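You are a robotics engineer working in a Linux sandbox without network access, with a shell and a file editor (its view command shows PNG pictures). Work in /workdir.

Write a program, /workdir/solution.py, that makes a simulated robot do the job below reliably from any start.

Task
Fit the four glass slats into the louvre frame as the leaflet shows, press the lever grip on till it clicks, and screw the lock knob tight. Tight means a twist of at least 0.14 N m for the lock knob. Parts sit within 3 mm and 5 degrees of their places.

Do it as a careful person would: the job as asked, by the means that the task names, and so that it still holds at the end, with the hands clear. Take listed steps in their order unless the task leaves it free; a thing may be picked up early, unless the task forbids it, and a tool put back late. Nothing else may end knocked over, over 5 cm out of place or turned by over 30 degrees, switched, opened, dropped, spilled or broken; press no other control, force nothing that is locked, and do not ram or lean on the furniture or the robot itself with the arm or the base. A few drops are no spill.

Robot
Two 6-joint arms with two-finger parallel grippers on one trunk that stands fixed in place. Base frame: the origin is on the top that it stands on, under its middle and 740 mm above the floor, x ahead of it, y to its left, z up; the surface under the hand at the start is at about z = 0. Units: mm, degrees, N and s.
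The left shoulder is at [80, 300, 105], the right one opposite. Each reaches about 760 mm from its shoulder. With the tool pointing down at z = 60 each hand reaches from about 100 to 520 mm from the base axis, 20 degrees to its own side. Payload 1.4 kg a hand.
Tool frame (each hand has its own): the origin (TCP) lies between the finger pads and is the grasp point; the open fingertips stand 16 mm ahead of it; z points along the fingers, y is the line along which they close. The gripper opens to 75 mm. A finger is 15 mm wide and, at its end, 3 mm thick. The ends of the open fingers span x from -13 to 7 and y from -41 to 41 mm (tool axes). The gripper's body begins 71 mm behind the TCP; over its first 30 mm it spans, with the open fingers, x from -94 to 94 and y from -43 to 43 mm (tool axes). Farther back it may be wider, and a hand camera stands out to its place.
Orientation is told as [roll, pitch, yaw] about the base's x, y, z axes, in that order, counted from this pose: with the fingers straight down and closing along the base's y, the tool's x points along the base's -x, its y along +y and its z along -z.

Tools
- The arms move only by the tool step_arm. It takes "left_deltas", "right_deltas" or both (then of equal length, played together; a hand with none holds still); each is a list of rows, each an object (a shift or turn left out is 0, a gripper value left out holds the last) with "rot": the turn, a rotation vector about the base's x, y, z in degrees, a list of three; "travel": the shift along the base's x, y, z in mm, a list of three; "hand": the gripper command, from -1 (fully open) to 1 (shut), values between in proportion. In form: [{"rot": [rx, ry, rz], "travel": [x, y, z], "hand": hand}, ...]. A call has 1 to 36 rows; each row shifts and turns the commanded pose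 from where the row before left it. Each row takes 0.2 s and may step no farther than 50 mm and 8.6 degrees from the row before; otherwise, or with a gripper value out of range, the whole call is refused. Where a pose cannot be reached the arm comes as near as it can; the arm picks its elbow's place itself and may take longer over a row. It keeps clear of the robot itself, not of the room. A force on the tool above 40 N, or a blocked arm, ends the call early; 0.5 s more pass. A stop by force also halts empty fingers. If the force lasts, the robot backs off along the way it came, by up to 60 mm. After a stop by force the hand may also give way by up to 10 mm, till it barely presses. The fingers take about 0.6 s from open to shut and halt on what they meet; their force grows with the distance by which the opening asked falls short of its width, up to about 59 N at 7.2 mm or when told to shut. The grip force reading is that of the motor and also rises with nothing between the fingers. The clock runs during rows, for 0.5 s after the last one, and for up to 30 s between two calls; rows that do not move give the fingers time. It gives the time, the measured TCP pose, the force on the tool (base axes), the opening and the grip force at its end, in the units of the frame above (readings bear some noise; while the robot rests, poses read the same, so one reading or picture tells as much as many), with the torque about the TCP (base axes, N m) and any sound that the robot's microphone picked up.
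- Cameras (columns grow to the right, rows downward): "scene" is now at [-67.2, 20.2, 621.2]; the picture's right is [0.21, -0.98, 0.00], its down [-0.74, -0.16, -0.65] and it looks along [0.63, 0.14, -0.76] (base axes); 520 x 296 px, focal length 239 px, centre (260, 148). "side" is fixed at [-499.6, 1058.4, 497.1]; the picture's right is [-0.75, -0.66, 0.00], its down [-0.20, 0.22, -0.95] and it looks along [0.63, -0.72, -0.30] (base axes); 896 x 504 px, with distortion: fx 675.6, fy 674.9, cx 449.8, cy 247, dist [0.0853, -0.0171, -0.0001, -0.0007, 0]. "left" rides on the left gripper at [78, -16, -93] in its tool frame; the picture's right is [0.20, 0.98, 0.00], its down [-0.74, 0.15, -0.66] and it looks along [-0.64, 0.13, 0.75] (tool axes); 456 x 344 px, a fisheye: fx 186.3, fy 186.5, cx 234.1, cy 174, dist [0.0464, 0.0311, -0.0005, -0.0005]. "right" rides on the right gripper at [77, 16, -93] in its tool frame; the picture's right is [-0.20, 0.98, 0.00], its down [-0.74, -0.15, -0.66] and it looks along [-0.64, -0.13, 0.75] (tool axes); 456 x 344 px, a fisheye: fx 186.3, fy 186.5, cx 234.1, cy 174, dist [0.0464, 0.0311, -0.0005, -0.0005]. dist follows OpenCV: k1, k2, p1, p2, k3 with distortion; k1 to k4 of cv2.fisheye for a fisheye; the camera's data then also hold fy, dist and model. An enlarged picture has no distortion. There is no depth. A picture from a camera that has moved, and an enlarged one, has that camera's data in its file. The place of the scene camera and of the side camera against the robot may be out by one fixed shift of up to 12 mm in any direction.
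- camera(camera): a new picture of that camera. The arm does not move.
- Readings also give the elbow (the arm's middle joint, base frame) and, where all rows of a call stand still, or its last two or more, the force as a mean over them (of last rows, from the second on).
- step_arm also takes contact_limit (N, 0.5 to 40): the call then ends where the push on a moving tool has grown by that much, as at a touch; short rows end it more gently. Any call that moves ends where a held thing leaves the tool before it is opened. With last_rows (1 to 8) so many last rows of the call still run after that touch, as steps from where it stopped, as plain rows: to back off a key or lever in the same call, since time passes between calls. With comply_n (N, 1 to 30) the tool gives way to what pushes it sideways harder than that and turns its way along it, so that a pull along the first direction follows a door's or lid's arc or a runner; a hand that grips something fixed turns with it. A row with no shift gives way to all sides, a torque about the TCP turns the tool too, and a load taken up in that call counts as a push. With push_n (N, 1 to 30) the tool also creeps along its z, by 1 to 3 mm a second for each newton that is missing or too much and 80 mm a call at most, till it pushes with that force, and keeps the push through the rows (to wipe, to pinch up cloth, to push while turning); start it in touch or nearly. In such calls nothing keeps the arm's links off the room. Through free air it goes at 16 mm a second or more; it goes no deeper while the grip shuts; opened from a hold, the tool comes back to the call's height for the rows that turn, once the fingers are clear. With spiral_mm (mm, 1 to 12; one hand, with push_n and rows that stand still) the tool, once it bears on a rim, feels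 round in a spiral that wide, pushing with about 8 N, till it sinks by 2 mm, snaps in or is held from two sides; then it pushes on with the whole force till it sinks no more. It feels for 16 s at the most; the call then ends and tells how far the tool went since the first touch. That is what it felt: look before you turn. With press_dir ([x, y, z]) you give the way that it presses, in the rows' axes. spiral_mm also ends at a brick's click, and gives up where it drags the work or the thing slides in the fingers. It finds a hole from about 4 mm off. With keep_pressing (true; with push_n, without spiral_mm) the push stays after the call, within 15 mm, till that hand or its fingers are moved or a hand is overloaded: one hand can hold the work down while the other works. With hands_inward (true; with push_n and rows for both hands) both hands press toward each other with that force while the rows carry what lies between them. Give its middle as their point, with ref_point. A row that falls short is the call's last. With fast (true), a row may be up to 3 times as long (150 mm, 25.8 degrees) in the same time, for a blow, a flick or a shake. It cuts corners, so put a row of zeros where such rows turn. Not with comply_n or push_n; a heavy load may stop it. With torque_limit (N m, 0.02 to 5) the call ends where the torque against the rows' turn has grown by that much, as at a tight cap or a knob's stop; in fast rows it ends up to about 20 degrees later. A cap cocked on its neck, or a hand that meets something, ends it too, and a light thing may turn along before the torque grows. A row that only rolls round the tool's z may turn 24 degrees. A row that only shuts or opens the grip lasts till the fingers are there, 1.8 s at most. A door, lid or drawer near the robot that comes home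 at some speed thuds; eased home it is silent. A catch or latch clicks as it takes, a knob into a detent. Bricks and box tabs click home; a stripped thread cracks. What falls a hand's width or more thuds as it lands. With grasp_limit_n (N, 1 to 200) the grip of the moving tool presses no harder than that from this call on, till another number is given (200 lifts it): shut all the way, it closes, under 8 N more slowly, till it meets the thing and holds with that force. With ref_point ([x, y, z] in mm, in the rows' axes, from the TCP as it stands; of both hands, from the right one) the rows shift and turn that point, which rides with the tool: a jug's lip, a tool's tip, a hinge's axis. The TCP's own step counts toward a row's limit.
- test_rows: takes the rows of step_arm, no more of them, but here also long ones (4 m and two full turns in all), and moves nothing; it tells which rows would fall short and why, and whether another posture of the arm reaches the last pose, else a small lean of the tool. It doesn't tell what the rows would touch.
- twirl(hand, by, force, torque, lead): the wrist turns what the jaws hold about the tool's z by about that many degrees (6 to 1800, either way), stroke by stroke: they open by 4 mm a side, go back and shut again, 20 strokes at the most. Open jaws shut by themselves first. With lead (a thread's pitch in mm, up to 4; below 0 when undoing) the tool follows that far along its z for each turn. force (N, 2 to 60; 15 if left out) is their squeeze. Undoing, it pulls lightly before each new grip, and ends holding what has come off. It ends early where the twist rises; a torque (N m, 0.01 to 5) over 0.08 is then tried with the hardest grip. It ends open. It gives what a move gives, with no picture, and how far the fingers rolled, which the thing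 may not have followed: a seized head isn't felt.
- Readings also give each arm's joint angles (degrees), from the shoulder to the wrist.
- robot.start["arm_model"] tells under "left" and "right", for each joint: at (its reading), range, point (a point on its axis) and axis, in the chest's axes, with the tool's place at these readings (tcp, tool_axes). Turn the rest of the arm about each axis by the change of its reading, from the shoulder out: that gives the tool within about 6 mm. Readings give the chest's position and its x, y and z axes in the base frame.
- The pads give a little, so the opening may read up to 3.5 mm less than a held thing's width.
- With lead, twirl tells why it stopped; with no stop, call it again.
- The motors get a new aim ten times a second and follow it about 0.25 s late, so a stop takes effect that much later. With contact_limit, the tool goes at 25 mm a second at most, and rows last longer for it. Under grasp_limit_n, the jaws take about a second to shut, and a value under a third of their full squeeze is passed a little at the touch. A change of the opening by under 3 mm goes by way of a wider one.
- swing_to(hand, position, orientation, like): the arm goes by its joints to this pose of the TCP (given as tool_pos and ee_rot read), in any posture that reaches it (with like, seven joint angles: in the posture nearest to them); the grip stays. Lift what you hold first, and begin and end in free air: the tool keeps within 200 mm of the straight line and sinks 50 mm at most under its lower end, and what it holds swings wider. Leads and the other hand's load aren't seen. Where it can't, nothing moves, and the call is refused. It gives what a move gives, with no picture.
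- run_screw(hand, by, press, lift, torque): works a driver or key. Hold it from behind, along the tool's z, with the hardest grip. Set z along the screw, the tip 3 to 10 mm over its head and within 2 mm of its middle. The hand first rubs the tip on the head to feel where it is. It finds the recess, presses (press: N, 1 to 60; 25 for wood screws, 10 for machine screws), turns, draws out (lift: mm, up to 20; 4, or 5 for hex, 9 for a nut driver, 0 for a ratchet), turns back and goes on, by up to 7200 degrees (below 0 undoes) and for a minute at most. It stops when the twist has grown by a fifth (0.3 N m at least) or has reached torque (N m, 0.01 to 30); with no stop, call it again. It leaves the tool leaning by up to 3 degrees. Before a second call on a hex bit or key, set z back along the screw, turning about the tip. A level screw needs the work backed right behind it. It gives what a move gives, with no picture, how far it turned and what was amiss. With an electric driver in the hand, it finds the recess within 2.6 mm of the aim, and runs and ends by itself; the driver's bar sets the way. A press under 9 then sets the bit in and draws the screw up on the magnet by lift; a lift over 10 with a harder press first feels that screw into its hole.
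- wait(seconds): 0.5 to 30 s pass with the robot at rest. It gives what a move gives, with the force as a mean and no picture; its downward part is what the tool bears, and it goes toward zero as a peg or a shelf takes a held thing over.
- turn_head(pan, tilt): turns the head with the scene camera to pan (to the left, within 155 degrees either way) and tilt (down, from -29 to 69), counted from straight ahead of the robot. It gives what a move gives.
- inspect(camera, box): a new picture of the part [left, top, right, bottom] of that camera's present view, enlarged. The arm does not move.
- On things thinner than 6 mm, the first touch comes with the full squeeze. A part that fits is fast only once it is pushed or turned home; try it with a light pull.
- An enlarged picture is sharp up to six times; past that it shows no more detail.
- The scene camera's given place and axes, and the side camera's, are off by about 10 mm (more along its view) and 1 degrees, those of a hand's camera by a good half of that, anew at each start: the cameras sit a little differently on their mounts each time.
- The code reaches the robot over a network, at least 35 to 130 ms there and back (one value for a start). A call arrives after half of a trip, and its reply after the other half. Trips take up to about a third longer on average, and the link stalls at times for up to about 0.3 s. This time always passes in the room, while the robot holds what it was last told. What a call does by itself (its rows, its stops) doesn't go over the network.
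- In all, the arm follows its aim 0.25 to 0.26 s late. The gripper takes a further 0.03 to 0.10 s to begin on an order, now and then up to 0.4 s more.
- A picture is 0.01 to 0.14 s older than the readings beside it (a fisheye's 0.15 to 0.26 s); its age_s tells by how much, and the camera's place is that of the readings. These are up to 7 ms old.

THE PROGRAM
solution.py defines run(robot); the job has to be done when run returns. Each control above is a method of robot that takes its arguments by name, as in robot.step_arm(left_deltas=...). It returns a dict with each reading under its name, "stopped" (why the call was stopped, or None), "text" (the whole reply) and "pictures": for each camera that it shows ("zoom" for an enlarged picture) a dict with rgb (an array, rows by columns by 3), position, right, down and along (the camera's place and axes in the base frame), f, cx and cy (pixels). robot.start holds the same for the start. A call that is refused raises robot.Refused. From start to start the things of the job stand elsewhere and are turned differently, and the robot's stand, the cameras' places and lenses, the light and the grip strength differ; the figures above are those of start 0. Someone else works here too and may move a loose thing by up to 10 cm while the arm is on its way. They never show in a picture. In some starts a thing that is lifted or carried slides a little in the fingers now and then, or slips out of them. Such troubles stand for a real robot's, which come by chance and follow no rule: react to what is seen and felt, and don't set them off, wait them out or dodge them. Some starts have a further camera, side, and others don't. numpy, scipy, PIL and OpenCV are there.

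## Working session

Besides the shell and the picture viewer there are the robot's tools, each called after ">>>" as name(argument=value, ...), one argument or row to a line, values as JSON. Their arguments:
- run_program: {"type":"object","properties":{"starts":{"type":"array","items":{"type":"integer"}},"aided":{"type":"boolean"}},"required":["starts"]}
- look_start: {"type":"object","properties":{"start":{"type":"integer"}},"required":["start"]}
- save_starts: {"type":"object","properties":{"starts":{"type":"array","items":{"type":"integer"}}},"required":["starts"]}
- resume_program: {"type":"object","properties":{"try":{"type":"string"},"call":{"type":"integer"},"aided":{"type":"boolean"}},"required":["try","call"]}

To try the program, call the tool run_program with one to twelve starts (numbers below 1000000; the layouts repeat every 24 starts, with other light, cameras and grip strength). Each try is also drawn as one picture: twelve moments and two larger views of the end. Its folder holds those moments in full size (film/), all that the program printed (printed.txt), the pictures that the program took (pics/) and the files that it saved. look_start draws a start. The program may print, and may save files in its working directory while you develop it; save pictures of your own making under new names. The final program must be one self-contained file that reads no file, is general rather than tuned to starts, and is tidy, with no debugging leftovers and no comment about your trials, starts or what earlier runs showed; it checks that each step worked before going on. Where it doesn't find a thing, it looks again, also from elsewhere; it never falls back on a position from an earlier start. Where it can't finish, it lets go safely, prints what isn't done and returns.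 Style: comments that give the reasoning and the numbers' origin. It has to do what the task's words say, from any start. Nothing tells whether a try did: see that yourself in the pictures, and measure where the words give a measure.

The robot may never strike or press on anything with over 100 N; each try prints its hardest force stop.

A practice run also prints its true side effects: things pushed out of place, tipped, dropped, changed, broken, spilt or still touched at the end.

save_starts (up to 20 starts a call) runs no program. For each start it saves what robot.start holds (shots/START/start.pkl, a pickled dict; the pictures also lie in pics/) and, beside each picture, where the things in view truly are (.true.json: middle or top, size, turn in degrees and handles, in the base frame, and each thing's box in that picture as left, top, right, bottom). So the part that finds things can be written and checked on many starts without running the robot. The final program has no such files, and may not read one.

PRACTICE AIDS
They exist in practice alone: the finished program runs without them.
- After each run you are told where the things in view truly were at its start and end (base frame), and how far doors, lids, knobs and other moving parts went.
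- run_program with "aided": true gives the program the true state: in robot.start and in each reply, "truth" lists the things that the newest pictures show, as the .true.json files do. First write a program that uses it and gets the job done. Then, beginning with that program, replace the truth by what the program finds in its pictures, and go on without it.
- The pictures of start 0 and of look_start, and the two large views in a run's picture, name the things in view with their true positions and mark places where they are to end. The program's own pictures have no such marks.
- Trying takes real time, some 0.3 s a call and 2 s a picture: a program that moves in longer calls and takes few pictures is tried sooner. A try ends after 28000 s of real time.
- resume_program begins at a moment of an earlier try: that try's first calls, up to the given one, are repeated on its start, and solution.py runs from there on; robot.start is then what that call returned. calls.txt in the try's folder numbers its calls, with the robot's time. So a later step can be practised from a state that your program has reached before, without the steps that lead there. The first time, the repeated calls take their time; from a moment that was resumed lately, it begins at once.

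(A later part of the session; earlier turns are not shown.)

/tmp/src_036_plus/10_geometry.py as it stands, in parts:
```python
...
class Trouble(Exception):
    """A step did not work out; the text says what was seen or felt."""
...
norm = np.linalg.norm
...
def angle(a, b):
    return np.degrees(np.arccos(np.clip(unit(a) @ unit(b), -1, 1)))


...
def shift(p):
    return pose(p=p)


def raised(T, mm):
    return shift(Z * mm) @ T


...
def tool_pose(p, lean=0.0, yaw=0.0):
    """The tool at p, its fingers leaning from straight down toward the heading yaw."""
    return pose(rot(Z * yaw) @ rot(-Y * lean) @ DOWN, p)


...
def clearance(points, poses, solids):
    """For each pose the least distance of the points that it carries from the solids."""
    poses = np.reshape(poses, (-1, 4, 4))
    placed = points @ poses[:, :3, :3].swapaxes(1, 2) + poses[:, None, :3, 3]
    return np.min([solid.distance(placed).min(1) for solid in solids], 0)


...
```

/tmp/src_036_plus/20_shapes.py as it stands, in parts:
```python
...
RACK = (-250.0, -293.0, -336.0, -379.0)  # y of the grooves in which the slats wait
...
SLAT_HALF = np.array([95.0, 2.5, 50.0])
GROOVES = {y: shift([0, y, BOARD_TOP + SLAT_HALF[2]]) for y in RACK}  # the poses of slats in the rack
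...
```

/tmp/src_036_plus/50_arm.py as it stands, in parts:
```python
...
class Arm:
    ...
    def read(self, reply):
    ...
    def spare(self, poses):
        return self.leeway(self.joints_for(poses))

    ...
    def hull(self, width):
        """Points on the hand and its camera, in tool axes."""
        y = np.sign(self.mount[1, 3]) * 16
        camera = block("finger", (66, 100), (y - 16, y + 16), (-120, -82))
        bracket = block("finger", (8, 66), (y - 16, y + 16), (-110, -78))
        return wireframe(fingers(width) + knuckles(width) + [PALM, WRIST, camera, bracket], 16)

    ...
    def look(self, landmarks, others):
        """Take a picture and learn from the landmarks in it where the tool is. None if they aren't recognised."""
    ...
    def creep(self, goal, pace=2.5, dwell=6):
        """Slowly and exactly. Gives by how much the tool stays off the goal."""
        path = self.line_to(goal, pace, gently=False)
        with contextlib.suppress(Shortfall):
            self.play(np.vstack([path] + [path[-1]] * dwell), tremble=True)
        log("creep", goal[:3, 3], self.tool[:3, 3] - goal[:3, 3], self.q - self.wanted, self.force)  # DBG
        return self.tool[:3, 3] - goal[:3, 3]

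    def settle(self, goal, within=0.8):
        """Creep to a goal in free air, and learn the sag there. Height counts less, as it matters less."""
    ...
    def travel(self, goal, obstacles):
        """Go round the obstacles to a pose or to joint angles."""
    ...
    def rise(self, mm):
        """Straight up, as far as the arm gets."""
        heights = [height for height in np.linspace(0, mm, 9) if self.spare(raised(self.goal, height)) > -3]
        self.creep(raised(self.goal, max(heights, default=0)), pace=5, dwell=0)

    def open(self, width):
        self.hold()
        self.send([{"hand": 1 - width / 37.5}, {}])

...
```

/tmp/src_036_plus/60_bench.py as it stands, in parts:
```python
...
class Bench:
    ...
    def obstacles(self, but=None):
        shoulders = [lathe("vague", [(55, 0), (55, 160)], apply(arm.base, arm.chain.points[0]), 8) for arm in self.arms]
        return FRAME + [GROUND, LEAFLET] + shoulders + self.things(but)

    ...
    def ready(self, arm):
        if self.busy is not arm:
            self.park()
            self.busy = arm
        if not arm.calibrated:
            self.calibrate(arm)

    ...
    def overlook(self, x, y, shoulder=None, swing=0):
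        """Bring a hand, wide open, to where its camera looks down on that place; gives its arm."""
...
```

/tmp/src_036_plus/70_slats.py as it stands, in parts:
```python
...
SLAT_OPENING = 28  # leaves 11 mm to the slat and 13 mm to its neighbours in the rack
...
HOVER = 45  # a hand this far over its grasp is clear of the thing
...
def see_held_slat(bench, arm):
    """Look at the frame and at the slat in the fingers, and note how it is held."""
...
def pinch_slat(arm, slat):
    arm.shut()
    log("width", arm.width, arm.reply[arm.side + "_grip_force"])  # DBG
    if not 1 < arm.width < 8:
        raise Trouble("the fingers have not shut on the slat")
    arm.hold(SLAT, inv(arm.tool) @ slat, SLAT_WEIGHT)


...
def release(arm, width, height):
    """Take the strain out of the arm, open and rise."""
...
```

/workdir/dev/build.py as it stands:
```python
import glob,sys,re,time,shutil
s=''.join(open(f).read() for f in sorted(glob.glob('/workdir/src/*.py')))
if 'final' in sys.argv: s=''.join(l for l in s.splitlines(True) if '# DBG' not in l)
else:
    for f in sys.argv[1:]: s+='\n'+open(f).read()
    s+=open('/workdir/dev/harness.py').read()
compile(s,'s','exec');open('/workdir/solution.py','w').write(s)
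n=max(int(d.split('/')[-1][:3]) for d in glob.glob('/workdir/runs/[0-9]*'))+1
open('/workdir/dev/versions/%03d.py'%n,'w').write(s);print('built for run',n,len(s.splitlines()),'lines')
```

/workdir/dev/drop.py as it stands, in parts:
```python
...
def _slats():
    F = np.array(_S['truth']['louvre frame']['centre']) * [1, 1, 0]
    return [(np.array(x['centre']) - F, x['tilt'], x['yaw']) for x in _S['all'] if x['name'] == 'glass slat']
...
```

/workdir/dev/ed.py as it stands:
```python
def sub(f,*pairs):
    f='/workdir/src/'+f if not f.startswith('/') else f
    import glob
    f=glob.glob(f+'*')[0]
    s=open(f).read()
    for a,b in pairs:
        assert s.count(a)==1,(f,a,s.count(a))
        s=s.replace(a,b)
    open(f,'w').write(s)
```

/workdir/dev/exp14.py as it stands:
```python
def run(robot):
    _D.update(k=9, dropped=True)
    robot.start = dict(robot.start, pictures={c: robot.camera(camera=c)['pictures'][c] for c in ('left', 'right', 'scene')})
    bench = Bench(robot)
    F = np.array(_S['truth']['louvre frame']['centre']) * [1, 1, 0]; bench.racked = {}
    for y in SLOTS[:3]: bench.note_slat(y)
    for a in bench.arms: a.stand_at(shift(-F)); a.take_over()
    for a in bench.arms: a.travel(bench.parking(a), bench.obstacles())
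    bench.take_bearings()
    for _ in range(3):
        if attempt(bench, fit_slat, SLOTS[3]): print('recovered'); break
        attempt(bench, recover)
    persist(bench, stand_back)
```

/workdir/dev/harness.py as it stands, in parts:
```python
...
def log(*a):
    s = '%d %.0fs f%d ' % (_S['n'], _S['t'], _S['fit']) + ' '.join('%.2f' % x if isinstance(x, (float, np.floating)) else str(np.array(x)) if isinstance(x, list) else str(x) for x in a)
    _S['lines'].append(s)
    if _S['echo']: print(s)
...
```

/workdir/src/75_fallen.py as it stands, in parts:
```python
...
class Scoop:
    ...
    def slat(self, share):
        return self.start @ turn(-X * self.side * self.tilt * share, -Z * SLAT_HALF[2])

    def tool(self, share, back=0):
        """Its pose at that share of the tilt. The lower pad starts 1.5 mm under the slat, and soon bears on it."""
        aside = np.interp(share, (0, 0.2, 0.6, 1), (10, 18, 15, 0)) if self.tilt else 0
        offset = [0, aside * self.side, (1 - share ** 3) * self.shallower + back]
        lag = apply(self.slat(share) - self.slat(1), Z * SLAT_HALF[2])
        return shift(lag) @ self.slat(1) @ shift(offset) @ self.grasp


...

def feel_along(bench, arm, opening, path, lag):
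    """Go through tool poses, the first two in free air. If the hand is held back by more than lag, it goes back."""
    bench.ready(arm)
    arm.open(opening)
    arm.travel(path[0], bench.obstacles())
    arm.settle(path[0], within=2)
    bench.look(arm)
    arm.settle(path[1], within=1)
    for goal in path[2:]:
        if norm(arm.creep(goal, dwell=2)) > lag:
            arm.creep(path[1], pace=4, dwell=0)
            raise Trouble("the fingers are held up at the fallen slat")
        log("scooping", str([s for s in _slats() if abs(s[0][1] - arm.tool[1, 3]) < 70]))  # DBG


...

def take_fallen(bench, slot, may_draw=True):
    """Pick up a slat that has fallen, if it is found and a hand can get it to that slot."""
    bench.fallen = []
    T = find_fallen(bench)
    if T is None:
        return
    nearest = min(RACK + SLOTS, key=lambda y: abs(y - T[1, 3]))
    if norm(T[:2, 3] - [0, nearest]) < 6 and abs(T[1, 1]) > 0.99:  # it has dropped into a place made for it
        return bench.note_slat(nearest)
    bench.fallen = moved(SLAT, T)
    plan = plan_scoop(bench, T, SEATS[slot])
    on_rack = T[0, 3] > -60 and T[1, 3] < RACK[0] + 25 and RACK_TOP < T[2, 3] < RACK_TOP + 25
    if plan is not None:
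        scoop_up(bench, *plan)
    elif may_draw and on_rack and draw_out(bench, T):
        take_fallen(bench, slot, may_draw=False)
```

```bash
cd /workdir && python3 - <<'EOF'
s=open('src/75_fallen.py').read()
a=s.index('def feel_along'); b=s.index('def take_fallen')
new='''def close_in(bench, arm, opening, hover, start):
    """Bring the open fingers next to a fallen slat, with a look at the frame on the way."""
    bench.ready(arm)
    arm.open(opening)
    arm.travel(hover, bench.obstacles())
    arm.settle(hover, within=2)
    bench.look(arm)
    arm.settle(start, within=1)


def scoop_up(bench, arm, scoop):
    log("scoop", arm.side, scoop.tilt, scoop.shallower, scoop.grasp[:3, 3], angle(scoop.grasp[:3, 2], -Z))  # DBG
    start = scoop.tool(0, 36 - scoop.shallower)  # with the fingertips 8 mm off the edge
    close_in(bench, arm, SLAT_OPENING, scoop.tool(0, HOVER), start)
    for goal in [scoop.tool(0, 9)] + [scoop.tool(share) for share in np.linspace(0, 1, 6)]:
        if norm(arm.creep(goal, dwell=2)) > 12:  # a slat's weight holds the soft wrist back by less
            arm.creep(start, pace=4, dwell=0)
            raise Trouble("the fingers are held up at the fallen slat")
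        log("scooping", str([s for s in _slats() if abs(s[0][1] - arm.tool[1, 3]) < 70]))  # DBG
    bench.fallen, bench.source = [], GROOVES[max(set(RACK) - set(bench.racked))]
    pinch_slat(arm, scoop.slat(1))
    arm.rise(80)  # clear of the frame's rails
    see_held_slat(bench, arm)


def draw_out(bench, fallen):
    """Draw a slat that lies on the rack toward the robot, till its near part is free of the bars and the frame.

    The fingers straddle a bar behind its far end. Tells whether a hand could get there.
    """
    opening, bar = 38, min(RACK, key=lambda y: abs(y - fallen[1, 3]))
    far = fallen[0, 3] + abs(fallen[0, :3]) @ SLAT_HALF + 22
    near = 6  # leaves its middle 14 mm short of the ends of the bars, where it would tip
    for lean, arm in itertools.product((20, 30, 40), bench.arms):
        path = [tool_pose([x, bar, fallen[2, 3]], lean) for x in np.linspace(far, near, 10)]
        path.insert(0, raised(path[0], 60))
        if arm.spare(path).min() > 0 and clearance(arm.hull(opening), path, bench.obstacles("fallen")).min() > 3:
            close_in(bench, arm, opening, *path[:2])
            lag = 0
            while arm.tool[0, 3] > near + 2 and lag < 45:  # its drag holds the hand back by up to 35 mm
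                lag = norm(arm.creep(shift(-X * min(arm.tool[0, 3] - near, 12)) @ arm.goal, dwell=2))
                log("scooping", str([s for s in _slats() if abs(s[0][1] - arm.tool[1, 3]) < 70]))  # DBG
            release(arm, opening, 100)
            return True
    return False


'''
s=s[:a]+new+s[b:]
s=s.replace('on_rack = T[0, 3] > -60 and','on_rack = T[0, 3] > -80 and')
open('src/75_fallen.py','w').write(s)
EOF
python3 dev/build.py dev/drop.py dev/exp14.py
```

```text
built for run 50 2071 lines
```

>>> resume_program(
  try="043_start205",
  call=137,
  aided=true,
)

```text
start 205: the program ran to its end; ended at 642 s after 122 calls; force stops 0; side effects: none; picture: runs/050_start205/film.png
truly, at the start (base frame, mm): glass slat middle [365.0, -110.0, 62.0], turned -90.0 degrees; glass slat middle [365.0, -153.0, 62.0], turned -90.0 degrees; glass slat middle [365.0, -196.0, 62.0], turned -90.0 degrees; glass slat middle [365.0, -239.0, 62.0], turned -90.0 degrees; lever grip middle [375.0, 431.0, 32.0], turned 16.0 degrees; lock knob middle [427.0, 468.0, 9.0], turned 74.0 degrees; press barrel middle [275.0, 500.0, -200.0], turned 0.0 degrees; press lid middle [165.0, 510.0, -229.0], turned 0.0 degrees; louvre frame middle [365.0, 140.0, 68.0], turned -90.0 degrees; louvre work board middle [385.0, 90.0, 17.0], turned -90.0 degrees; press stand middle [425.0, 460.0, -215.0], turned 0.0 degrees; tambi press work board middle [425.0, 470.0, -235.0], turned 0.0 degrees
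truly, at the end (base frame, mm): glass slat middle [364.0, 273.0, 72.0], turned -90.0 degrees; glass slat middle [365.0, 184.0, 72.0], turned -90.0 degrees; glass slat middle [365.0, 95.0, 72.0], turned -90.0 degrees; glass slat middle [365.0, 7.0, 72.0], turned -90.0 degrees; lever grip middle [375.0, 431.0, 32.0], turned 16.0 degrees; lock knob middle [427.0, 468.0, 9.0], turned 74.0 degrees; press barrel middle [275.0, 500.0, -200.0], turned 0.0 degrees; press lid middle [165.0, 510.0, -229.0], turned 0.0 degrees
recovered
```

>>> resume_program(
  try="036_start181",
  call=146,
  aided=true,
)

```text
start 181: the program ran to its end; ended at 637 s after 120 calls; force stops 0; side effects: none; picture: runs/051_start181/film.png
truly, at the start (base frame, mm): glass slat middle [365.0, -110.0, 62.0], turned -90.0 degrees; glass slat middle [365.0, -153.0, 62.0], turned -90.0 degrees; glass slat middle [365.0, -196.0, 62.0], turned -90.0 degrees; glass slat middle [365.0, -239.0, 62.0], turned -90.0 degrees; lever grip middle [375.0, 431.0, 32.0], turned 16.0 degrees; lock knob middle [427.0, 468.0, 9.0], turned 74.0 degrees; stove work board middle [425.0, -290.0, -239.0], turned 0.0 degrees; louvre frame middle [365.0, 140.0, 68.0], turned -90.0 degrees; louvre work board middle [385.0, 90.0, 17.0], turned -90.0 degrees
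truly, at the end (base frame, mm): glass slat middle [364.0, 273.0, 72.0], turned -90.0 degrees; glass slat middle [366.0, 185.0, 72.0], turned -90.0 degrees; glass slat middle [366.0, 96.0, 72.0], turned -90.0 degrees; glass slat middle [278.0, -130.0, 37.0], turned 167.0 degrees; lever grip middle [375.0, 431.0, 32.0], turned 16.0 degrees; lock knob middle [427.0, 468.0, 9.0], turned 74.0 degrees
Trouble: no slat is in the rack, or lies where it can be picked up
Trouble: the fingers have not shut on the slat
Trouble: the fingers have not shut on the slat
```

```bash
cd /workdir && dev/g 050_start205 'fallen\|scoop \|TROUBLE' 80 220; echo; dev/g 051_start181 'fallen\|scoop\|TROUBLE\|creep\|look' 200 200 | tail -75
```

```text
30 fallen -250 1626.5 [23.3 -241.1 48.7] [24.9 -240.5 48.3] [-0. 0.5 -0.8] 0.9 200 ERR [-0.1 -0.5 1.3]
65 fallen -250 646.9 [-86.2 -240.6 47.5] [-85.4 -238.7 46.1] [-0.0 -0.4 0.8] 1.0 89 ERR [0.5 1.3 -0.9]
65 scoop left 10.0 0 [-55. 0. 38.] 45.00

41 scooping [(array([-3., -282., 37.]), 90, 87.0)]
42 creep [63.1 -293. 36.6] [21.1 1.0 8.4 ] [-0.3 0.3 -1.6 -2.7 1.7 -0.2] [3.4 0.2 2.7]
42 scooping [(array([-12., -282., 37.]), 90, 28.0)]
43 creep [51.1 -293. 36.6] [22.8 1.6 9.9] [-0.3 -0.0 -1.2 -3.5 1.6 -0.2] [2.9 0.2 1.3]
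43 scooping [(array([-22., -281., 37.]), 90, -75.0)]
44 creep [39.1 -293. 36.6] [23.0 1.6 11.7] [-0.4 -0.3 -1.3 -3.4 1.7 -0.2] [3.4 0.3 1.6]
44 scooping [(array([-32., -281., 37.]), 90, 9.0)]
45 creep [27.1 -293. 36.6] [23.9 1.9 12.2] [-0.4 -0.4 -1.2 -3.7 1.9 -0.1] [3.2 1. 1.9]
45 scooping [(array([-43., -281., 37.]), 90, -51.0)]
46 creep [15.1 -293. 36.6] [29.7 2.8 12.6] [-0.5 -0.0 -1.6 -4.6 2.4 -0.2] [4.8 1.4 2.9]
46 scooping [(array([-48., -280., 37.]), 90, -68.0)]
47 creep [3.1 -293. 36.6] [30.5 3.5 13.6] [-0.4 -0.2 -1.4 -4.9 2.6 -0.2] [4.8 -2.1 2.9]
47 scooping [(array([-58., -280., 37.]), 90, -12.0)]
48 creep [-8.8 -293. 36.6] [32.8 4.3 14.2] [-0.6 -0.3 -1.3 -5.6 2.6 -0.3] [3.3 1. 2.6]
48 scooping [(array([-68., -278., 37.]), 90, -60.0)]
49 creep [-20.8 -293. 36.6] [33.1 4.9 14.4] [-0.6 -0.4 -1.2 -5.8 2.7 -0.2] [4.8 -0.9 2.3]
49 scooping [(array([-79., -278., 37.]), 90, -67.0)]
50 creep [-27.1 -293. 36.6] [32.1 5.4 14.8] [-0.6 -0.4 -1.4 -5.3 2.5 -0.1] [2.6 -0.6 3.3]
50 scooping [(array([-86., -277., 37.]), 90, -85.0)]
53 creep [6.9 -287.7 152.1] [2.4 2.4 0.1] [0.1 0.2 -0.1 -0.6 -0.0 0.1] [-0.2 0. -0.2]
56 look right [-0.3 0.2 0.7 -0.1 -0.2 0.2 ] 0.7 308 [0.4 0.4 0.3 0.1 0.0 0.0]
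59 look right [1.2 0.1 -0.6 0.0 0.3 -0.1 ] 0.7 259 [0.4 0.4 0.4 0.1 0.1 0.0]
62 look right [-0.2 -0.1 0.0 0.0 -0.0 -0.0] 0.8 194 [0.5 0.5 0.6 0.1 0.1 0.0]
62 fallen -250 287.6 [-43.9 -323.0 40.8] [-43.0 -323.3 37.8] [0.0 0.0 1. ] 0.9 101 ERR [43. -46.3 0.8]
62 TROUBLE fit_slat Trouble('no slat is in the rack, or lies where it can be picked up')
65 creep [85.8 -303.9 206.0] [3. 0.5 2.0] [-0.0 -0.2 0.0 -0.8 0.0 0.0] [-1.6 0.3 -0.9]
68 look right [-1.2 -0.0 1.1 0.1 -0.2 0.1] 0.7 325 [0.4 0.4 0.2 0.0 0.0 0.0]
71 look right [1.2 -0.0 -0.2 0.0 0.2 -0.1 ] 0.7 243 [0.4 0.4 0.4 0.1 0.0 0.0]
74 look right [-0.4 0.1 -0.1 -0.0 0.0 -0.0] 0.8 199 [0.5 0.4 0.6 0.1 0.1 0.0]
74 fallen -250 431.5 [-83.6 -277.6 47.8] [-84.9 -277.2 47.0] [-0.1 -0. -0.9] 0.9 118 ERR [1. -0.2 10.1]
74 scoop right 50.0 18 [-30. 0. 38.] 35.00
78 creep [-111.7 -351.0 96.5] [-0.0 -1.1 -1.0] [-0.1 0.1 -0.0 0.1 0.3 -0.1] [0.5 0.8 0. ]
79 look right [-0.0 1.3 -0.8 -0.3 0.4 -0.1] 0.7 113 [0.6 0.6 0.6 0.1 0.1 0.1 ]
80 creep [-113.7 -333.7 75.9] [1.0 -0.1 0.2] [0.0 0.5 -0.3 0.0 0.1 0.0] [0.1 0. -0.2]
81 creep [-113.7 -333.7 75.9] [0.5 0.6 0.4 ] [0.2 0.1 -0.1 -0.1 0.1 0.1] [-0.6 -0.1 -1.5]
82 creep [-114.4 -327.9 69.1] [-0.9 0.0 1.1] [-0.0 -0.0 -0.3 0.7 -0.1 -0.2] [1.1 -0.2 0.3]
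82 scooping [(array([-86., -277., 37.]), 90, -176.0)]
83 creep [-115.1 -322.1 62.2] [-0.1 0.0 1.2] [-0.3 0.1 -0.3 0.3 -0.5 -0.2] [0.8 0.1 1.5]
83 scooping [(array([-86., -277., 37.]), 90, -144.0)]
84 creep [-111.8 -314.4 84.3] [2.2 0.2 -0.0] [-0.2 0.3 0.1 -0.8 -0.3 -0.0] [-0.2 0.2 -0.3]
84 scooping [(array([-86., -277., 37.]), 90, -176.0)]
85 creep [-109.6 -310.3 99.3] [0.8 0.0 0.1 ] [-0.2 -0.1 0.3 -0.5 -0.2 0.0] [-0.3 -0.2 -0.2]
85 scooping [(array([-86., -277., 37.]), 90, -176.0)]
86 creep [-107.6 -302.4 111.9] [-0.0 0.5 0.9] [0.1 -0.2 0.0 -0.1 -0.0 0.1] [-0.4 -0.4 0.2]
86 scooping [(array([-86., -277., 37.]), 90, -176.0)]
87 creep [-106.6 -294.7 117.2 ] [-1.5 0.8 -1.0] [0.1 -0.0 0.2 -0.0 -0.3 -0.0] [-0.5 0.6 -1.8]
87 scooping [(array([-86., -277., 37.]), 90, -176.0)]
88 creep [-106.0 -282.5 117.9 ] [-1.6 -0.2 -1.4] [-0.0 -0.0 0.1 0.2 -0.3 -0.2] [0.1 0.3 -0.3]
88 scooping [(array([-86., -277., 37.]), 90, -176.0)]
89 TROUBLE fit_slat Trouble('the fingers have not shut on the slat')
92 creep [-107.6 -282.8 162.2] [1.9 -0.0 0.2] [-0.2 -0.2 0.4 -0.9 -0.0 -0.0] [0.2 0.3 -1.1]
95 look right [-0.2 -0.6 0.4 0.2 -0.2 0.2] 0.7 337 [0.4 0.4 0.3 0.0 0.0 0.0]
98 look right [0.7 0.0 -0.5 0.0 0.3 -0.0] 0.8 283 [0.4 0.4 0.4 0.0 0.0 0.0]
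101 look right [0.0 0.0 0.1 -0.0 -0.0 -0.0] 0.7 191 [0.5 0.4 0.6 0.1 0.1 0.0]
101 fallen -250 297.6 [-84.4 -277.3 43.1] [-85.2 -276.6 41.9] [0.0 0.0 1. ] 0.9 100 ERR [0.8 0.4 5. ]
101 scoop right 50.0 18 [-15. 0. 38.] 35.00
105 creep [-99.7 -350.4 89.7 ] [-0.7 -0.0 -0.8] [0.0 0.0 -0.0 0.2 0.2 0.0] [-0.6 0.2 -0.7]
106 look right [-0.6 0.4 0.3 -0.2 -0.0 -0.0] 0.6 123 [0.5 0.5 0.4 0.1 0.1 0.0]
107 creep [-100.6 -333.3 68.8] [-0.0 -0.9 -0.0] [-0.2 0.2 -0.2 0.4 -0.0 -0.1] [-0.4 1.1 -0.1]
108 creep [-100.9 -327.6 61.8] [-0.8 -0.4 -1.2] [-0.2 0.7 -0.3 0.5 -0.2 -0.1] [-0.2 -0.2 0.4]
108 scooping [(array([-86., -277., 37.]), 90, -176.0)]
109 creep [-101.2 -321.9 54.8] [1.2 -1.5 1.2] [-0.1 0.1 -0.5 0.6 0.3 -0.2 ] [0. 0.2 0.9]
109 scooping [(array([-86., -274., 37.]), 90, -175.0)]
110 creep [-99.1 -313.9 77.0] [1.8 -0.9 0.6] [-0.3 0.2 -0.1 -0.2 -0.1 -0.1] [0.3 0.3 -1.2]
110 scooping [(array([-87., -270., 37.]), 90, 167.0)]
111 creep [-97.7 -309.7 92.0] [0.0 -0.3 -1.0] [-0.2 -0.1 0.4 -0.4 -0.3 -0.0] [0.7 0.7 -1.3]
111 scooping [(array([-87., -270., 37.]), 90, 167.0)]
112 creep [-96.3 -301.6 104.6] [1.9 -0.0 0.7] [-0.3 0.2 -0.0 -0.5 -0.3 -0.2] [0.6 0.5 0.3]
112 scooping [(array([-87., -270., 37.]), 90, 167.0)]
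113 creep [-95.6 -293.9 109.8] [2.5 -0.7 1.2 ] [-0.5 0.4 -0.3 -0.2 -0.3 -0.3] [-0.2 1.2 -0.3]
113 scooping [(array([-87., -270., 37.]), 90, 167.0)]
114 creep [-95.0 -281.6 110.4] [-1.6 -0.8 -1.0] [-0.4 0.0 0.0 0.5 -0.6 -0.1] [1.4 -0.8 0.8]
114 scooping [(array([-87., -270., 37.]), 90, 167.0)]
115 TROUBLE fit_slat Trouble('the fingers have not shut on the slat')
118 creep [-95.3 -284.6 154.5] [3.4 0.0 3.6 ] [-0.4 0.0 -0.3 -0.6 -0.3 -0.1] [0. 0. -0.6]
```

```bash
cd /workdir && cat dev/pic.py; python3 dev/pic.py 051_start181 68 71 74 79 106; cat src/30_vision.py
```

```text
# pic.py RUN_start call call ... -> /tmp/a.png montage of the pictures of these calls
import sys, pickle, cv2, numpy as np
rec = pickle.load(open('/workdir/runs/%s/rec.pkl' % sys.argv[1], 'rb'))
ims = []
for c in sys.argv[2:]:
    for k, p in rec[int(c)][2]['pictures'].items():
        if k in ('scene', 'side') and rec[int(c)][0] != 'camera': continue
        im = cv2.imdecode(p['rgb'], 1)[..., ::-1].copy()
        im = cv2.resize(im, None, fx=400 / im.shape[0], fy=400 / im.shape[0], interpolation=cv2.INTER_AREA)
        cv2.putText(im, c + k, (4, 14), 0, .5, (0, 255, 255), 1); ims.append(im)
rows, cur = [], []
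for im in ims:
    if sum(i.shape[1] for i in cur) + im.shape[1] > 1500: rows.append(cur); cur = []
    cur.append(im)
rows.append(cur)
W = max(sum(i.shape[1] for i in r) for r in rows)
cv2.imwrite('/tmp/a.png', np.vstack([np.pad(np.hstack(r), ((0, 0), (0, W - sum(i.shape[1] for i in r)), (0, 0))) for r in rows]))
# ---------------------------------------------------------------- fitting outlines to pictures

def tint(rgb):
    """Red against green, green against purple, and (at a low weight) brightness.

    They are logarithms, so that their step across an edge is the same in any light.
    """
    r, g, b = np.moveaxis(np.log(np.asarray(rgb, np.float32) + 10), -1, 0)
    return np.stack([r - g, r + b - 2 * g, 0.4 * g], -1)


# Typical colours in the pictures. What isn't listed mirrors its surroundings or is unknown.
TINTS = {name: tint(rgb) for name, rgb in {
    "red": (110, 48, 32), "board": (195, 155, 92), "table": (165, 110, 66),
    "glass": (100, 160, 115), "black": (52, 51, 50), "finger": (62, 55, 48)}.items()}
NEUTRAL = tint((170, 145, 110))


class View:
    """One picture with its lens. `at` is the camera's pose in the axes that a fit works in."""

    def __init__(self, picture):
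        self.rgb = np.asarray(picture["rgb"], np.float32)
        self.size = np.array(self.rgb.shape[1::-1])
        self.f = np.array([picture["f"], picture.get("fy", picture["f"])])
        self.centre = np.array([picture["cx"], picture["cy"]]) - 0.5  # as an array index
        self.fisheye = np.r_[1, picture["dist"]] if picture.get("model") == "fisheye" else None
        axes = np.c_[picture["right"], picture["down"], picture["along"]]
        self.told = pose(Rotation.from_matrix(axes).as_matrix(), picture["position"])
        self.at = np.eye(4)

    def shrink(self, width):
        """Make a square picture coarser, which also takes out its grain."""
        scale = width / self.size[0]
        self.rgb = cv2.resize(self.rgb, (width, width), interpolation=cv2.INTER_AREA)
        self.size, self.f, self.centre = np.array([width, width]), self.f * scale, (self.centre + 0.5) * scale - 0.5
        return self

    def bend(self, theta):
        return theta * np.polyval(self.fisheye[::-1], theta * theta)

    def project(self, points):
        """Pixels of points that are given in the camera's axes."""
        if self.fisheye is None:
            return points[..., :2] / np.maximum(points[..., 2:], 1e-3) * self.f + self.centre
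        theta = np.arctan2(norm(points[..., :2], axis=-1), points[..., 2])
        return unit(points[..., :2]) * self.bend(theta)[..., None] * self.f + self.centre

    def rays(self, pixels):
        flat = (pixels - self.centre) / self.f
        radius = norm(flat, axis=-1, keepdims=True)
        if self.fisheye is None:
            theta = np.arctan(radius)
        else:
            table = np.linspace(0, 1.6, 400)
            theta = np.interp(radius, self.bend(table), table)
        return np.concatenate([unit(flat) * np.sin(theta), np.cos(theta)], -1)

    def shows(self, pixels, border=2):
        inside = ((pixels >= border) & (pixels <= self.size - 1 - border)).all(-1)
        if self.fisheye is not None:  # its round picture ends 65 degrees off the axis
            rim = self.bend(np.radians(64.5)) * self.f[0]
            inside &= norm(pixels - self.centre, axis=-1) < rim - border
        return inside

    def pixels(self, points):
        return self.project(apply(inv(self.at), points))

    def profiles(self, pixels, normals, offsets):
        """Colours along each normal, as a mean of three neighbouring lines."""
        grid = pixels[:, None] + offsets[:, None] * normals[:, None]
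        beside = (normals[:, ::-1] * [1, -1])[:, None]
        lines = [cv2.remap(self.rgb, (grid + k * beside).astype(np.float32), None, cv2.INTER_CUBIC,
                           borderMode=cv2.BORDER_REPLICATE) for k in (-1, 0, 1)]
        return np.clip(np.mean(lines, 0), 0, 255), self.shows(grid)


class Outline:
    """Points on the visible outline of a body at pose T, with the colour step to expect at each."""

    def __init__(self, view, body, T, others, spacing):
        self.view = view
        to_camera = inv(view.at) @ T
        eye = inv(to_camera)[:3, 3]
        points, along, owner = [], [], []
        for index, solid in enumerate(body):
            for a, b in solid.silhouette(eye):
                sweep = np.radians(angle(a - eye, b - eye))
                count = int(sweep * view.f[0] / spacing + 0.7)
                part = (np.arange(count) + 0.5) / max(count, 1)  # even steps in the picture
                near, far = np.sin(part * sweep) * norm(a - eye), np.sin((1 - part) * sweep) * norm(b - eye)
                points += list(a + (near / (near + far))[:, None] * (b - a))
                along += [unit(b - a)] * count
                owner += [index] * count
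        points, along = np.reshape(points, (-1, 3)), np.reshape(along, (-1, 3))
        pixels = view.project(apply(to_camera, points))
        keep = view.shows(pixels, 3)
        points, along, pixels, owner = points[keep], along[keep], pixels[keep], np.array(owner, int)[keep]
        normals = unit(view.project(apply(to_camera, points + 0.1 * along)) - pixels)[:, ::-1] * [1, -1]

        # What lies just to either side tells whether a point is hidden, and what it stands against.
        solids = body + moved(others, inv(T))
        names = np.array([solid.material for solid in solids] + ["room"])
        ahead, behind = (first_hit(solids, eye, view.rays(pixels + k * normals) @ to_camera[:3, :3])[0]
                         for k in (0.7, -0.7))
        normals[ahead == owner] *= -1
        inner, outer = names[owner], names[np.where(ahead == owner, behind, ahead)]
        keep = ((ahead == owner) != (behind == owner)) & (inner != outer)
        keep &= (outer != "vague") | ((inner != "board") & (inner != "metal"))
        keep &= first_hit(solids, eye, unit(points - eye))[1] > norm(points - eye, axis=1) - 1
        keep &= ~((inner == "black") & (outer == "finger"))
        self.points, self.pixels, self.normals = points[keep], pixels[keep], normals[keep]
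        self.steps = np.reshape([self.colour_step(a, b) for a, b in zip(inner[keep], outer[keep])], (-1, 3))

        # How many pixels each point goes along its normal for each step of nudge().
        self.slopes = np.stack([((view.project(apply(nudge(to_camera, step), self.points)) - self.pixels)
                                 * self.normals).sum(1) / 0.01 for step in 0.01 * np.eye(6)], 1)

    @staticmethod
    def colour_step(inner, outer):
        """The direction of the step in tint from outer to inner; zero where any step will do."""
        if inner in ("brass", "brass face", "hole"):
            return np.zeros(3)
        if inner in ("metal", "finger") and outer in ("board", "table", "room"):
            return np.zeros(3)
        return unit(TINTS.get(inner, NEUTRAL) - TINTS.get(outer, NEUTRAL))

    def likeness(self, inner, outer):
        """0 to 1: how much a pair of colours looks like the edge that is expected."""
        step = tint(inner) - tint(outer)
        size = np.where(self.steps.any(1)[:, None], (step * self.steps[:, None]).sum(-1), 0.6 * norm(step, axis=-1))
        return np.tanh(np.maximum(size - 0.03, 0) / 0.25)  # 0.03 is the pictures' grain

    def likeness_along(self, reach):
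        colours, shown = self.view.profiles(self.pixels, self.normals, np.arange(-reach - 1.0, reach + 2))
        return np.where(shown[:, 1:-1], self.likeness(colours[:, :-2], colours[:, 2:]), 0.1)

    def nearest_edges(self, reach):
        """Each point's offset to the sharpest fitting edge close by, and its likeness."""
        offsets = np.arange(-reach - 2, reach + 2.1, 0.5)
        colours, _ = self.view.profiles(self.pixels, self.normals, offsets)
        slope = norm(colours[:, 4:-2] - colours[:, 2:-4], axis=-1)
        before, here, after = slope[:, :-2], slope[:, 1:-1], slope[:, 2:]
        likeness = self.likeness(colours[:, 1:-7], colours[:, 7:-1]) * ((here >= before) & (here > after))
        places = offsets[4:-4] + 0.25 * (before - after) / np.minimum(before - 2 * here + after, -1e-3)
        best = (likeness * np.sqrt(here) * np.exp(-0.5 * (offsets[4:-4] / reach) ** 2)).argmax(1)
        rows = np.arange(len(best))
        return np.clip(places[rows, best], -reach - 1, reach + 1), likeness[rows, best]


class Fit:
    """The pose T of a body at which its outline lies on the edges in the views.

    guess and its covariance prior (see spread) are what is known beforehand; others are solids that may
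    hide it or lie behind it. support is the share of the outline that found its edge,
    and doubt the covariance that remains.
    """

    def __init__(self, views, body, guess, prior, others=(), spacing=4, start=None):
        self.views, self.body, self.guess, self.known = views, body, guess, np.linalg.inv(prior)
        self.others, self.spacing = list(others), spacing
        self.T = guess if start is None else start
        self.support, self.count, self.doubt = 0.0, 0, prior
        for scale in (1.0, 0.3):
            self.search(prior * scale ** 2)
        for reach in (3, 2, 2):
            self.polish(reach)

    def outlines(self, spacing):
        found = [Outline(view, self.body, self.T, self.others, spacing) for view in self.views]
        return [outline for outline in found if len(outline.points) > 3]

    def search(self, cover):
        """Try many poses at once, in ever narrower clouds round the best ones."""
        outlines = self.outlines(1.5 * self.spacing)
        if not outlines:
            return
        slopes = np.vstack([o.slopes for o in outlines]).astype(np.float32)
        reach = int(np.clip(3.5 * np.percentile(((slopes @ cover) * slopes).sum(1), 80) ** 0.5, 4, 90))
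        likeness = np.vstack([o.likeness_along(reach) for o in outlines])
        starts = np.arange(len(slopes)) * likeness.shape[1]
        so_far = step_between(self.guess, self.T)
        random = np.random.default_rng(0)
        middle = np.zeros(6)
        for _ in range(12):
            blur = 0.3 * np.sqrt(np.median(((slopes @ cover) * slopes).sum(1))) + 0.5
            soft = gaussian_filter1d(likeness, blur, axis=1, mode="nearest") * max(blur, 1.0)
            steps = random.multivariate_normal(middle, cover, 700, check_valid="ignore")
            places = np.clip(steps.astype(np.float32) @ slopes.T + (reach + 0.5), 0, 2 * reach).astype(int)
            surprise = (((steps + so_far) @ self.known) * (steps + so_far)).sum(1)
            score = soft.ravel()[places + starts].mean(1) - 0.002 * surprise
            best = steps[score.argsort()[-40:]]
            cover = 0.25 * cover + 0.75 * (best - middle).T @ (best - middle) / len(best)
            middle = best.mean(0)
        self.T = nudge(self.T, middle)

    def polish(self, reach):
        """Least squares on the nearest edges, with little weight on those that disagree."""
        outlines = self.outlines(self.spacing)
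        if not outlines:
            return
        slopes = np.vstack([o.slopes for o in outlines])
        offsets, likeness = np.hstack([o.nearest_edges(reach) for o in outlines])
        so_far, step = step_between(self.guess, self.T), np.zeros(6)
        for _ in range(8):
            # Neighbouring points err alike, so each counts as if it were a whole pixel out.
            weight = likeness / (1 + ((offsets - slopes @ step) / (0.3 * reach)) ** 2)
            knowledge = (slopes.T * weight) @ slopes + self.known
            step = np.linalg.solve(knowledge, (slopes.T * weight) @ offsets - self.known @ so_far)
        self.T = nudge(self.T, step)
        agree = (abs(offsets - slopes @ step) < 1.2) & (likeness > 0.15)
        self.support, self.count = agree.mean(), agree.sum()
        self.doubt = np.linalg.inv(knowledge)


def locate(view, body, prior, others, carried=()):
    """The camera's pose against a body that stands still, and the fit that gave it.

    view.at is the guess. carried are solids that move with the camera.
    """
    guess = camera = view.at
    carried, view.at = moved(carried, inv(guess)), np.eye(4)
    for _ in range(3):  # a long step changes what hides what, so the fit is then repeated
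        fit = Fit([view], moved(body, inv(camera)), inv(guess) @ camera, prior,
                  moved(others, inv(camera)) + carried, start=np.eye(4))
        camera = camera @ inv(fit.T)
        if norm(fit.T[:3, 3]) < 2.5 and norm(rotvec(fit.T[:3, :3])) < 0.7:
            break
    view.at = camera
    return camera, fit


def frame_guesses(view):
    """Likely poses of the frame in base axes, from the pattern of colours of frame, board and slats."""
    samples = [((x, y, 65), "red") for x in (-113, 113) for y in range(-180, 181, 45)]
    samples += [((x, y, 65), "red") for x in (-60, 0, 60) for y in (-188, 188)]
    samples += [((x, y, 85), "glass") for x in range(-75, 76, 25) for y in RACK]
    samples += [((x, 265, 12), "board") for x in range(-120, 161, 40)]
    samples += [((0, y, 12), "board") for y in (-90, -30, 30, 90)]
    samples += [((x, y, 0), "table") for x in (-120, 0, 120) for y in (350, -490)]
    samples += [((x, y, 0), "table") for x in (-200, 220) for y in (-360, -270, -90, 90, 270)]
    points, expected = np.array([p for p, _ in samples], float), np.array([TINTS[name] for _, name in samples])
    seen = cv2.GaussianBlur(tint(view.rgb), (0, 0), view.f[0] / 150)
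    places = np.mgrid[120:700:15, -500:501:15, 0:1].reshape(3, -1).T
    found = []
    for yaw in range(0, 360, 10):
        pixels = view.pixels(places[:, None] + points @ rot(Z * yaw).T)
        columns, rows = np.clip(pixels.round().astype(int), 0, view.size - 1).T
        off = seen[rows.T, columns.T] - expected
        off -= np.clip(off.mean(1, keepdims=True), -0.15, 0.15)  # the camera's colour cast
        misfit = np.where(view.shows(pixels), np.minimum(norm(off, axis=-1), 0.6), 0.5).mean(1)
        found.append((misfit.min(), pose(rot(Z * yaw), places[misfit.argmin()])))
    return [T for _, T in sorted(found, key=lambda entry: entry[0])[:4]]
```

View /tmp/a.png

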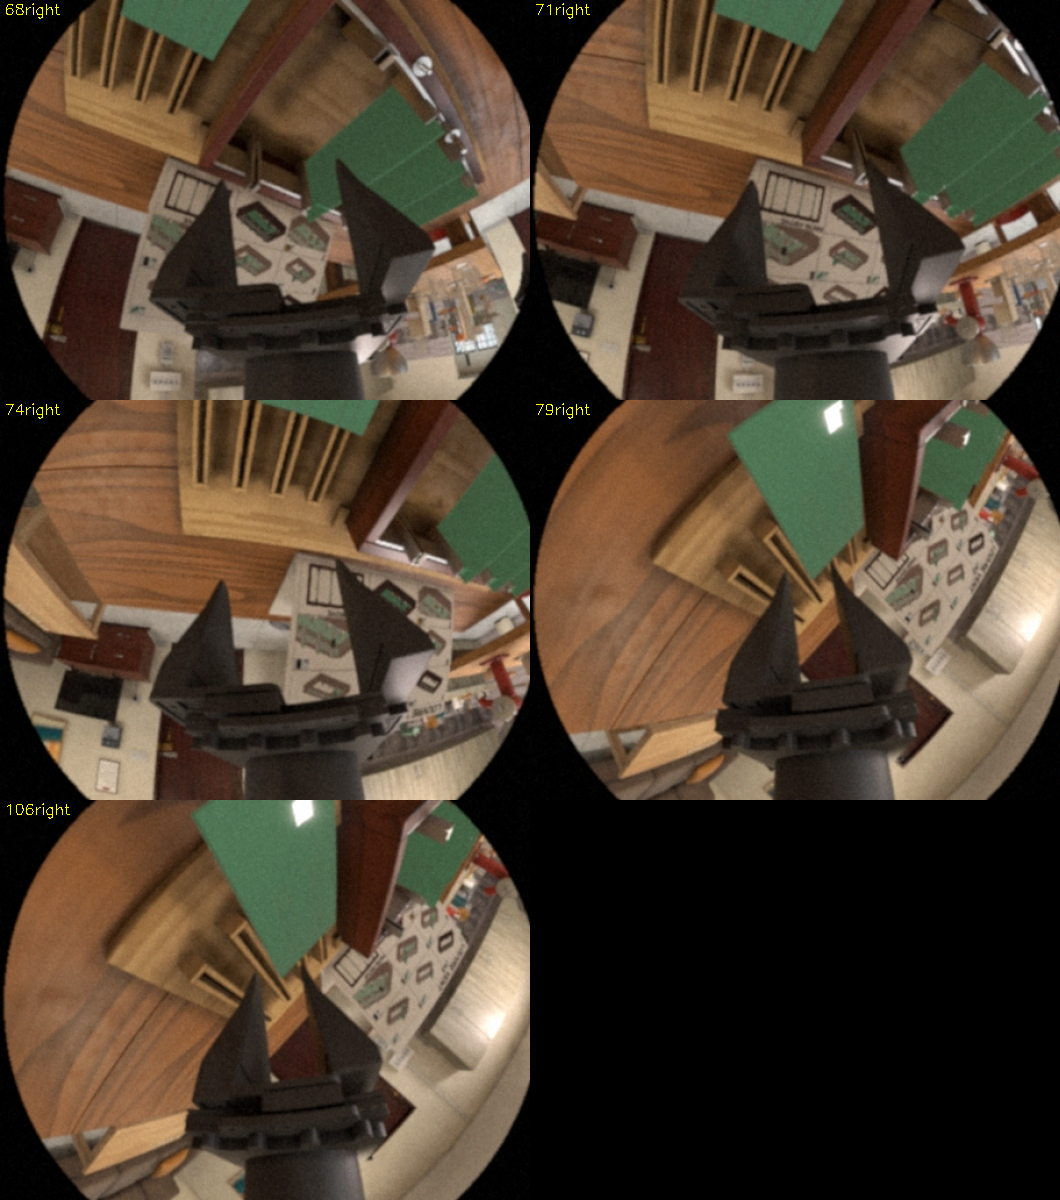

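```bash
cd /workdir && cat > /tmp/e.py <<'EOF'
import sys; sys.path.insert(0,'dev')
from ed import sub
sub('75',
('''        for swing in (12, 0, -12):
            arm = bench.overlook(0, y, swing=swing)''',
'''        for x, swing in ((-60, 15), (-170, 0), (-60, -15)):  # the camera sees little on the robot's side of its aim
            arm = bench.overlook(x, y, swing=swing)'''))
EOF
python3 /tmp/e.py && python3 dev/build.py dev/drop.py dev/exp14.py
```

```text
built for run 52 2071 lines
```

>>> resume_program(
  try="036_start181",
  call=146,
  aided=true,
)

```text
start 181: the program ran to its end; ended at 640 s after 115 calls; force stops 0; side effects: none; picture: runs/052_start181/film.png
truly, at the start (base frame, mm): glass slat middle [365.0, -110.0, 62.0], turned -90.0 degrees; glass slat middle [365.0, -153.0, 62.0], turned -90.0 degrees; glass slat middle [365.0, -196.0, 62.0], turned -90.0 degrees; glass slat middle [365.0, -239.0, 62.0], turned -90.0 degrees; lever grip middle [375.0, 431.0, 32.0], turned 16.0 degrees; lock knob middle [427.0, 468.0, 9.0], turned 74.0 degrees; stove work board middle [425.0, -290.0, -239.0], turned 0.0 degrees; louvre frame middle [365.0, 140.0, 68.0], turned -90.0 degrees; louvre work board middle [385.0, 90.0, 17.0], turned -90.0 degrees
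truly, at the end (base frame, mm): glass slat middle [364.0, 273.0, 72.0], turned -90.0 degrees; glass slat middle [366.0, 185.0, 72.0], turned -90.0 degrees; glass slat middle [366.0, 96.0, 72.0], turned -90.0 degrees; glass slat middle [278.0, -138.0, 37.0], turned -175.0 degrees; lever grip middle [375.0, 431.0, 32.0], turned 16.0 degrees; lock knob middle [427.0, 468.0, 9.0], turned 74.0 degrees
Trouble: the left arm has no clear way
Trouble: the left arm has no clear way
Trouble: the left arm has no clear way
```

>>> resume_program(
  try="043_start214",
  call=135,
  aided=true,
)

```text
start 214: the program ran to its end; ended at 1062 s after 299 calls; force stops 0; side effects: none; picture: runs/053_start214/film.png
truly, at the start (base frame, mm): glass slat middle [365.0, -10.0, 62.0], turned -90.0 degrees; glass slat middle [365.0, -53.0, 62.0], turned -90.0 degrees; glass slat middle [365.0, -96.0, 62.0], turned -90.0 degrees; glass slat middle [365.0, -139.0, 62.0], turned -90.0 degrees; lever grip middle [253.0, 529.0, 32.0], turned -167.0 degrees; lock knob middle [379.0, 580.0, 9.0], turned -156.0 degrees; louvre frame middle [365.0, 240.0, 68.0], turned -90.0 degrees; louvre work board middle [385.0, 190.0, 17.0], turned -90.0 degrees; louvre leaflet middle [670.0, 167.0, 133.0], turned -90.0 degrees; press stand middle [425.0, 560.0, -215.0], turned 0.0 degrees
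truly, at the end (base frame, mm): glass slat middle [362.0, 366.0, 74.0], turned -94.0 degrees; glass slat middle [354.0, 277.0, 77.0], turned -94.0 degrees; glass slat middle [347.0, 188.0, 80.0], turned -94.0 degrees; glass slat middle [341.0, 100.0, 83.0], turned -94.0 degrees; lever grip middle [253.0, 530.0, 32.0], turned -166.0 degrees; lock knob middle [379.0, 580.0, 9.0], turned -156.0 degrees; louvre frame middle [352.0, 232.0, 74.0], turned -94.0 degrees; press barrel middle [275.0, 600.0, -200.0], turned 0.0 degrees; press lid middle [165.0, 610.0, -229.0], turned 0.0 degrees; louvre work board middle [385.0, 191.0, 17.0], turned -90.0 degrees
Trouble: no slat is in the rack, or lies where it can be picked up
Trouble: the slat is not seen in its channels
Trouble: the left arm has no clear way
```

>>> resume_program(
  try="036_start183",
  call=148,
  aided=true,
)

```text
start 183: the program ran to its end; ended at 626 s after 94 calls; force stops 0; side effects: none; picture: runs/054_start183/film.png
truly, at the start (base frame, mm): glass slat middle [365.0, -60.0, 62.0], turned -90.0 degrees; glass slat middle [365.0, -103.0, 62.0], turned -90.0 degrees; glass slat middle [365.0, -146.0, 62.0], turned -90.0 degrees; glass slat middle [365.0, -189.0, 62.0], turned -90.0 degrees; lever grip middle [333.0, 445.0, 32.0], turned -125.0 degrees; lock knob middle [399.0, 548.0, 9.0], turned 23.0 degrees; louvre frame middle [365.0, 190.0, 68.0], turned -90.0 degrees; tambi press work board middle [425.0, 520.0, -235.0], turned 0.0 degrees; louvre work board middle [385.0, 140.0, 17.0], turned -90.0 degrees
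truly, at the end (base frame, mm): glass slat middle [365.0, 323.0, 72.0], turned -90.0 degrees; glass slat middle [364.0, 235.0, 72.0], turned -90.0 degrees; glass slat middle [364.0, 145.0, 72.0], turned -90.0 degrees; glass slat middle [364.0, 56.0, 72.0], turned -90.0 degrees; lever grip middle [333.0, 445.0, 32.0], turned -125.0 degrees; lock knob middle [399.0, 548.0, 9.0], turned 23.0 degrees; louvre frame middle [365.0, 190.0, 68.0], turned -90.0 degrees
Trouble: the fingers have not shut on the slat
recovered
```

```bash
cd /workdir && for r in 052_start181 053_start214 054_start183; do dev/g $r 'fallen\|scoop \|TROUBLE' 80 220; echo; done
```

```text
30 fallen -250 1322.4 [14.5 -285.0 38.7] [16.3 -284.3 36.3] [-0.0 0.0 -1. ] 0.9 256 ERR [0.3 -0.3 -0.7]
62 fallen -250 1042.4 [-86.5 -278.2 36.5] [-87.1 -278.5 35.5] [-0.0 0.0 1. ] 0.9 186 ERR [-0.1 -0.5 -1.4]
62 scoop left 30.0 0 [-55. 0. 38.] 55.00
76 TROUBLE fit_slat Trouble('the left arm has no clear way')
91 fallen -250 1080.7 [-86.2 -277.9 34.8] [-87.3 -278.1 35.0] [0.0 -0.0 -1. ] 0.9 193 ERR [-0.3 -0.2 -2. ]
91 scoop left 30.0 0 [-55. 0. 38.] 55.00
94 TROUBLE fit_slat Trouble('the left arm has no clear way')
108 fallen -250 1103.4 [-86.6 -278.3 35.9 ] [-87.4 -278.2 35.6] [0.0 -0.0 -1. ] 0.9 193 ERR [-0.4 -0.3 -1.3]
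108 scoop left 30.0 0 [-55. 0. 38.] 55.00
111 TROUBLE fit_slat Trouble('the left arm has no clear way')

30 fallen -250 1566.1 [12.5 -243.2 50.8] [15.4 -241. 47.9 ] [0. -0.5 0.8] 0.9 224 ERR [-0.5 -1. 0.9]
63 fallen -250 1749.4 [-23.8 -242.5 49.9] [-22.8 -241.0 47.6] [0. -0.5 0.8] 0.9 221 ERR [0.1 -1. 0.6]
63 TROUBLE fit_slat Trouble('no slat is in the rack, or lies where it can be picked up')
75 fallen -250 1758.7 [-23.9 -242.5 50.1] [-22.9 -241.0 47.7] [0. -0.5 0.8] 0.9 226 ERR [0.1 -1. 0.7]
104 fallen -250 1675.6 [-94.2 -243.2 50.9] [-94.0 -241.8 48.4] [-0.0 0.5 -0.8] 1.0 216 ERR [0.9 -0.9 0.4]
104 scoop left 20.0 0 [-55. 0. 38.] 35.00
271 TROUBLE fit_slat Trouble('the slat is not seen in its channels')
292 fallen -250 746.8 [-21.0 -149.1 104.5] [-23.5 -151.6 111.4] [0.1 -0.9 0.1] 0.5 110 ERR [-12.5 -19.7 28.4]
295 TROUBLE fit_slat Trouble('the left arm has no clear way')

30 fallen -250 1402.7 [14.6 -256.3 38.9] [16.1 -256.5 36.6] [-0. -0. 1.] 0.9 299 ERR [-0.9 -0.5 -0.4]
30 scoop right 50.0 18 [-30. 0. 38.] 45.00
44 TROUBLE fit_slat Trouble('the fingers have not shut on the slat')
56 fallen -250 1198.3 [15.5 -247.8 42.6] [16.3 -248.0 41.3] [-0.0 0.4 0.9] 0.9 294 ERR [0.4 -0. -0.6]
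56 scoop right 10.0 0 [-30. 0. 38.] 35.00
```

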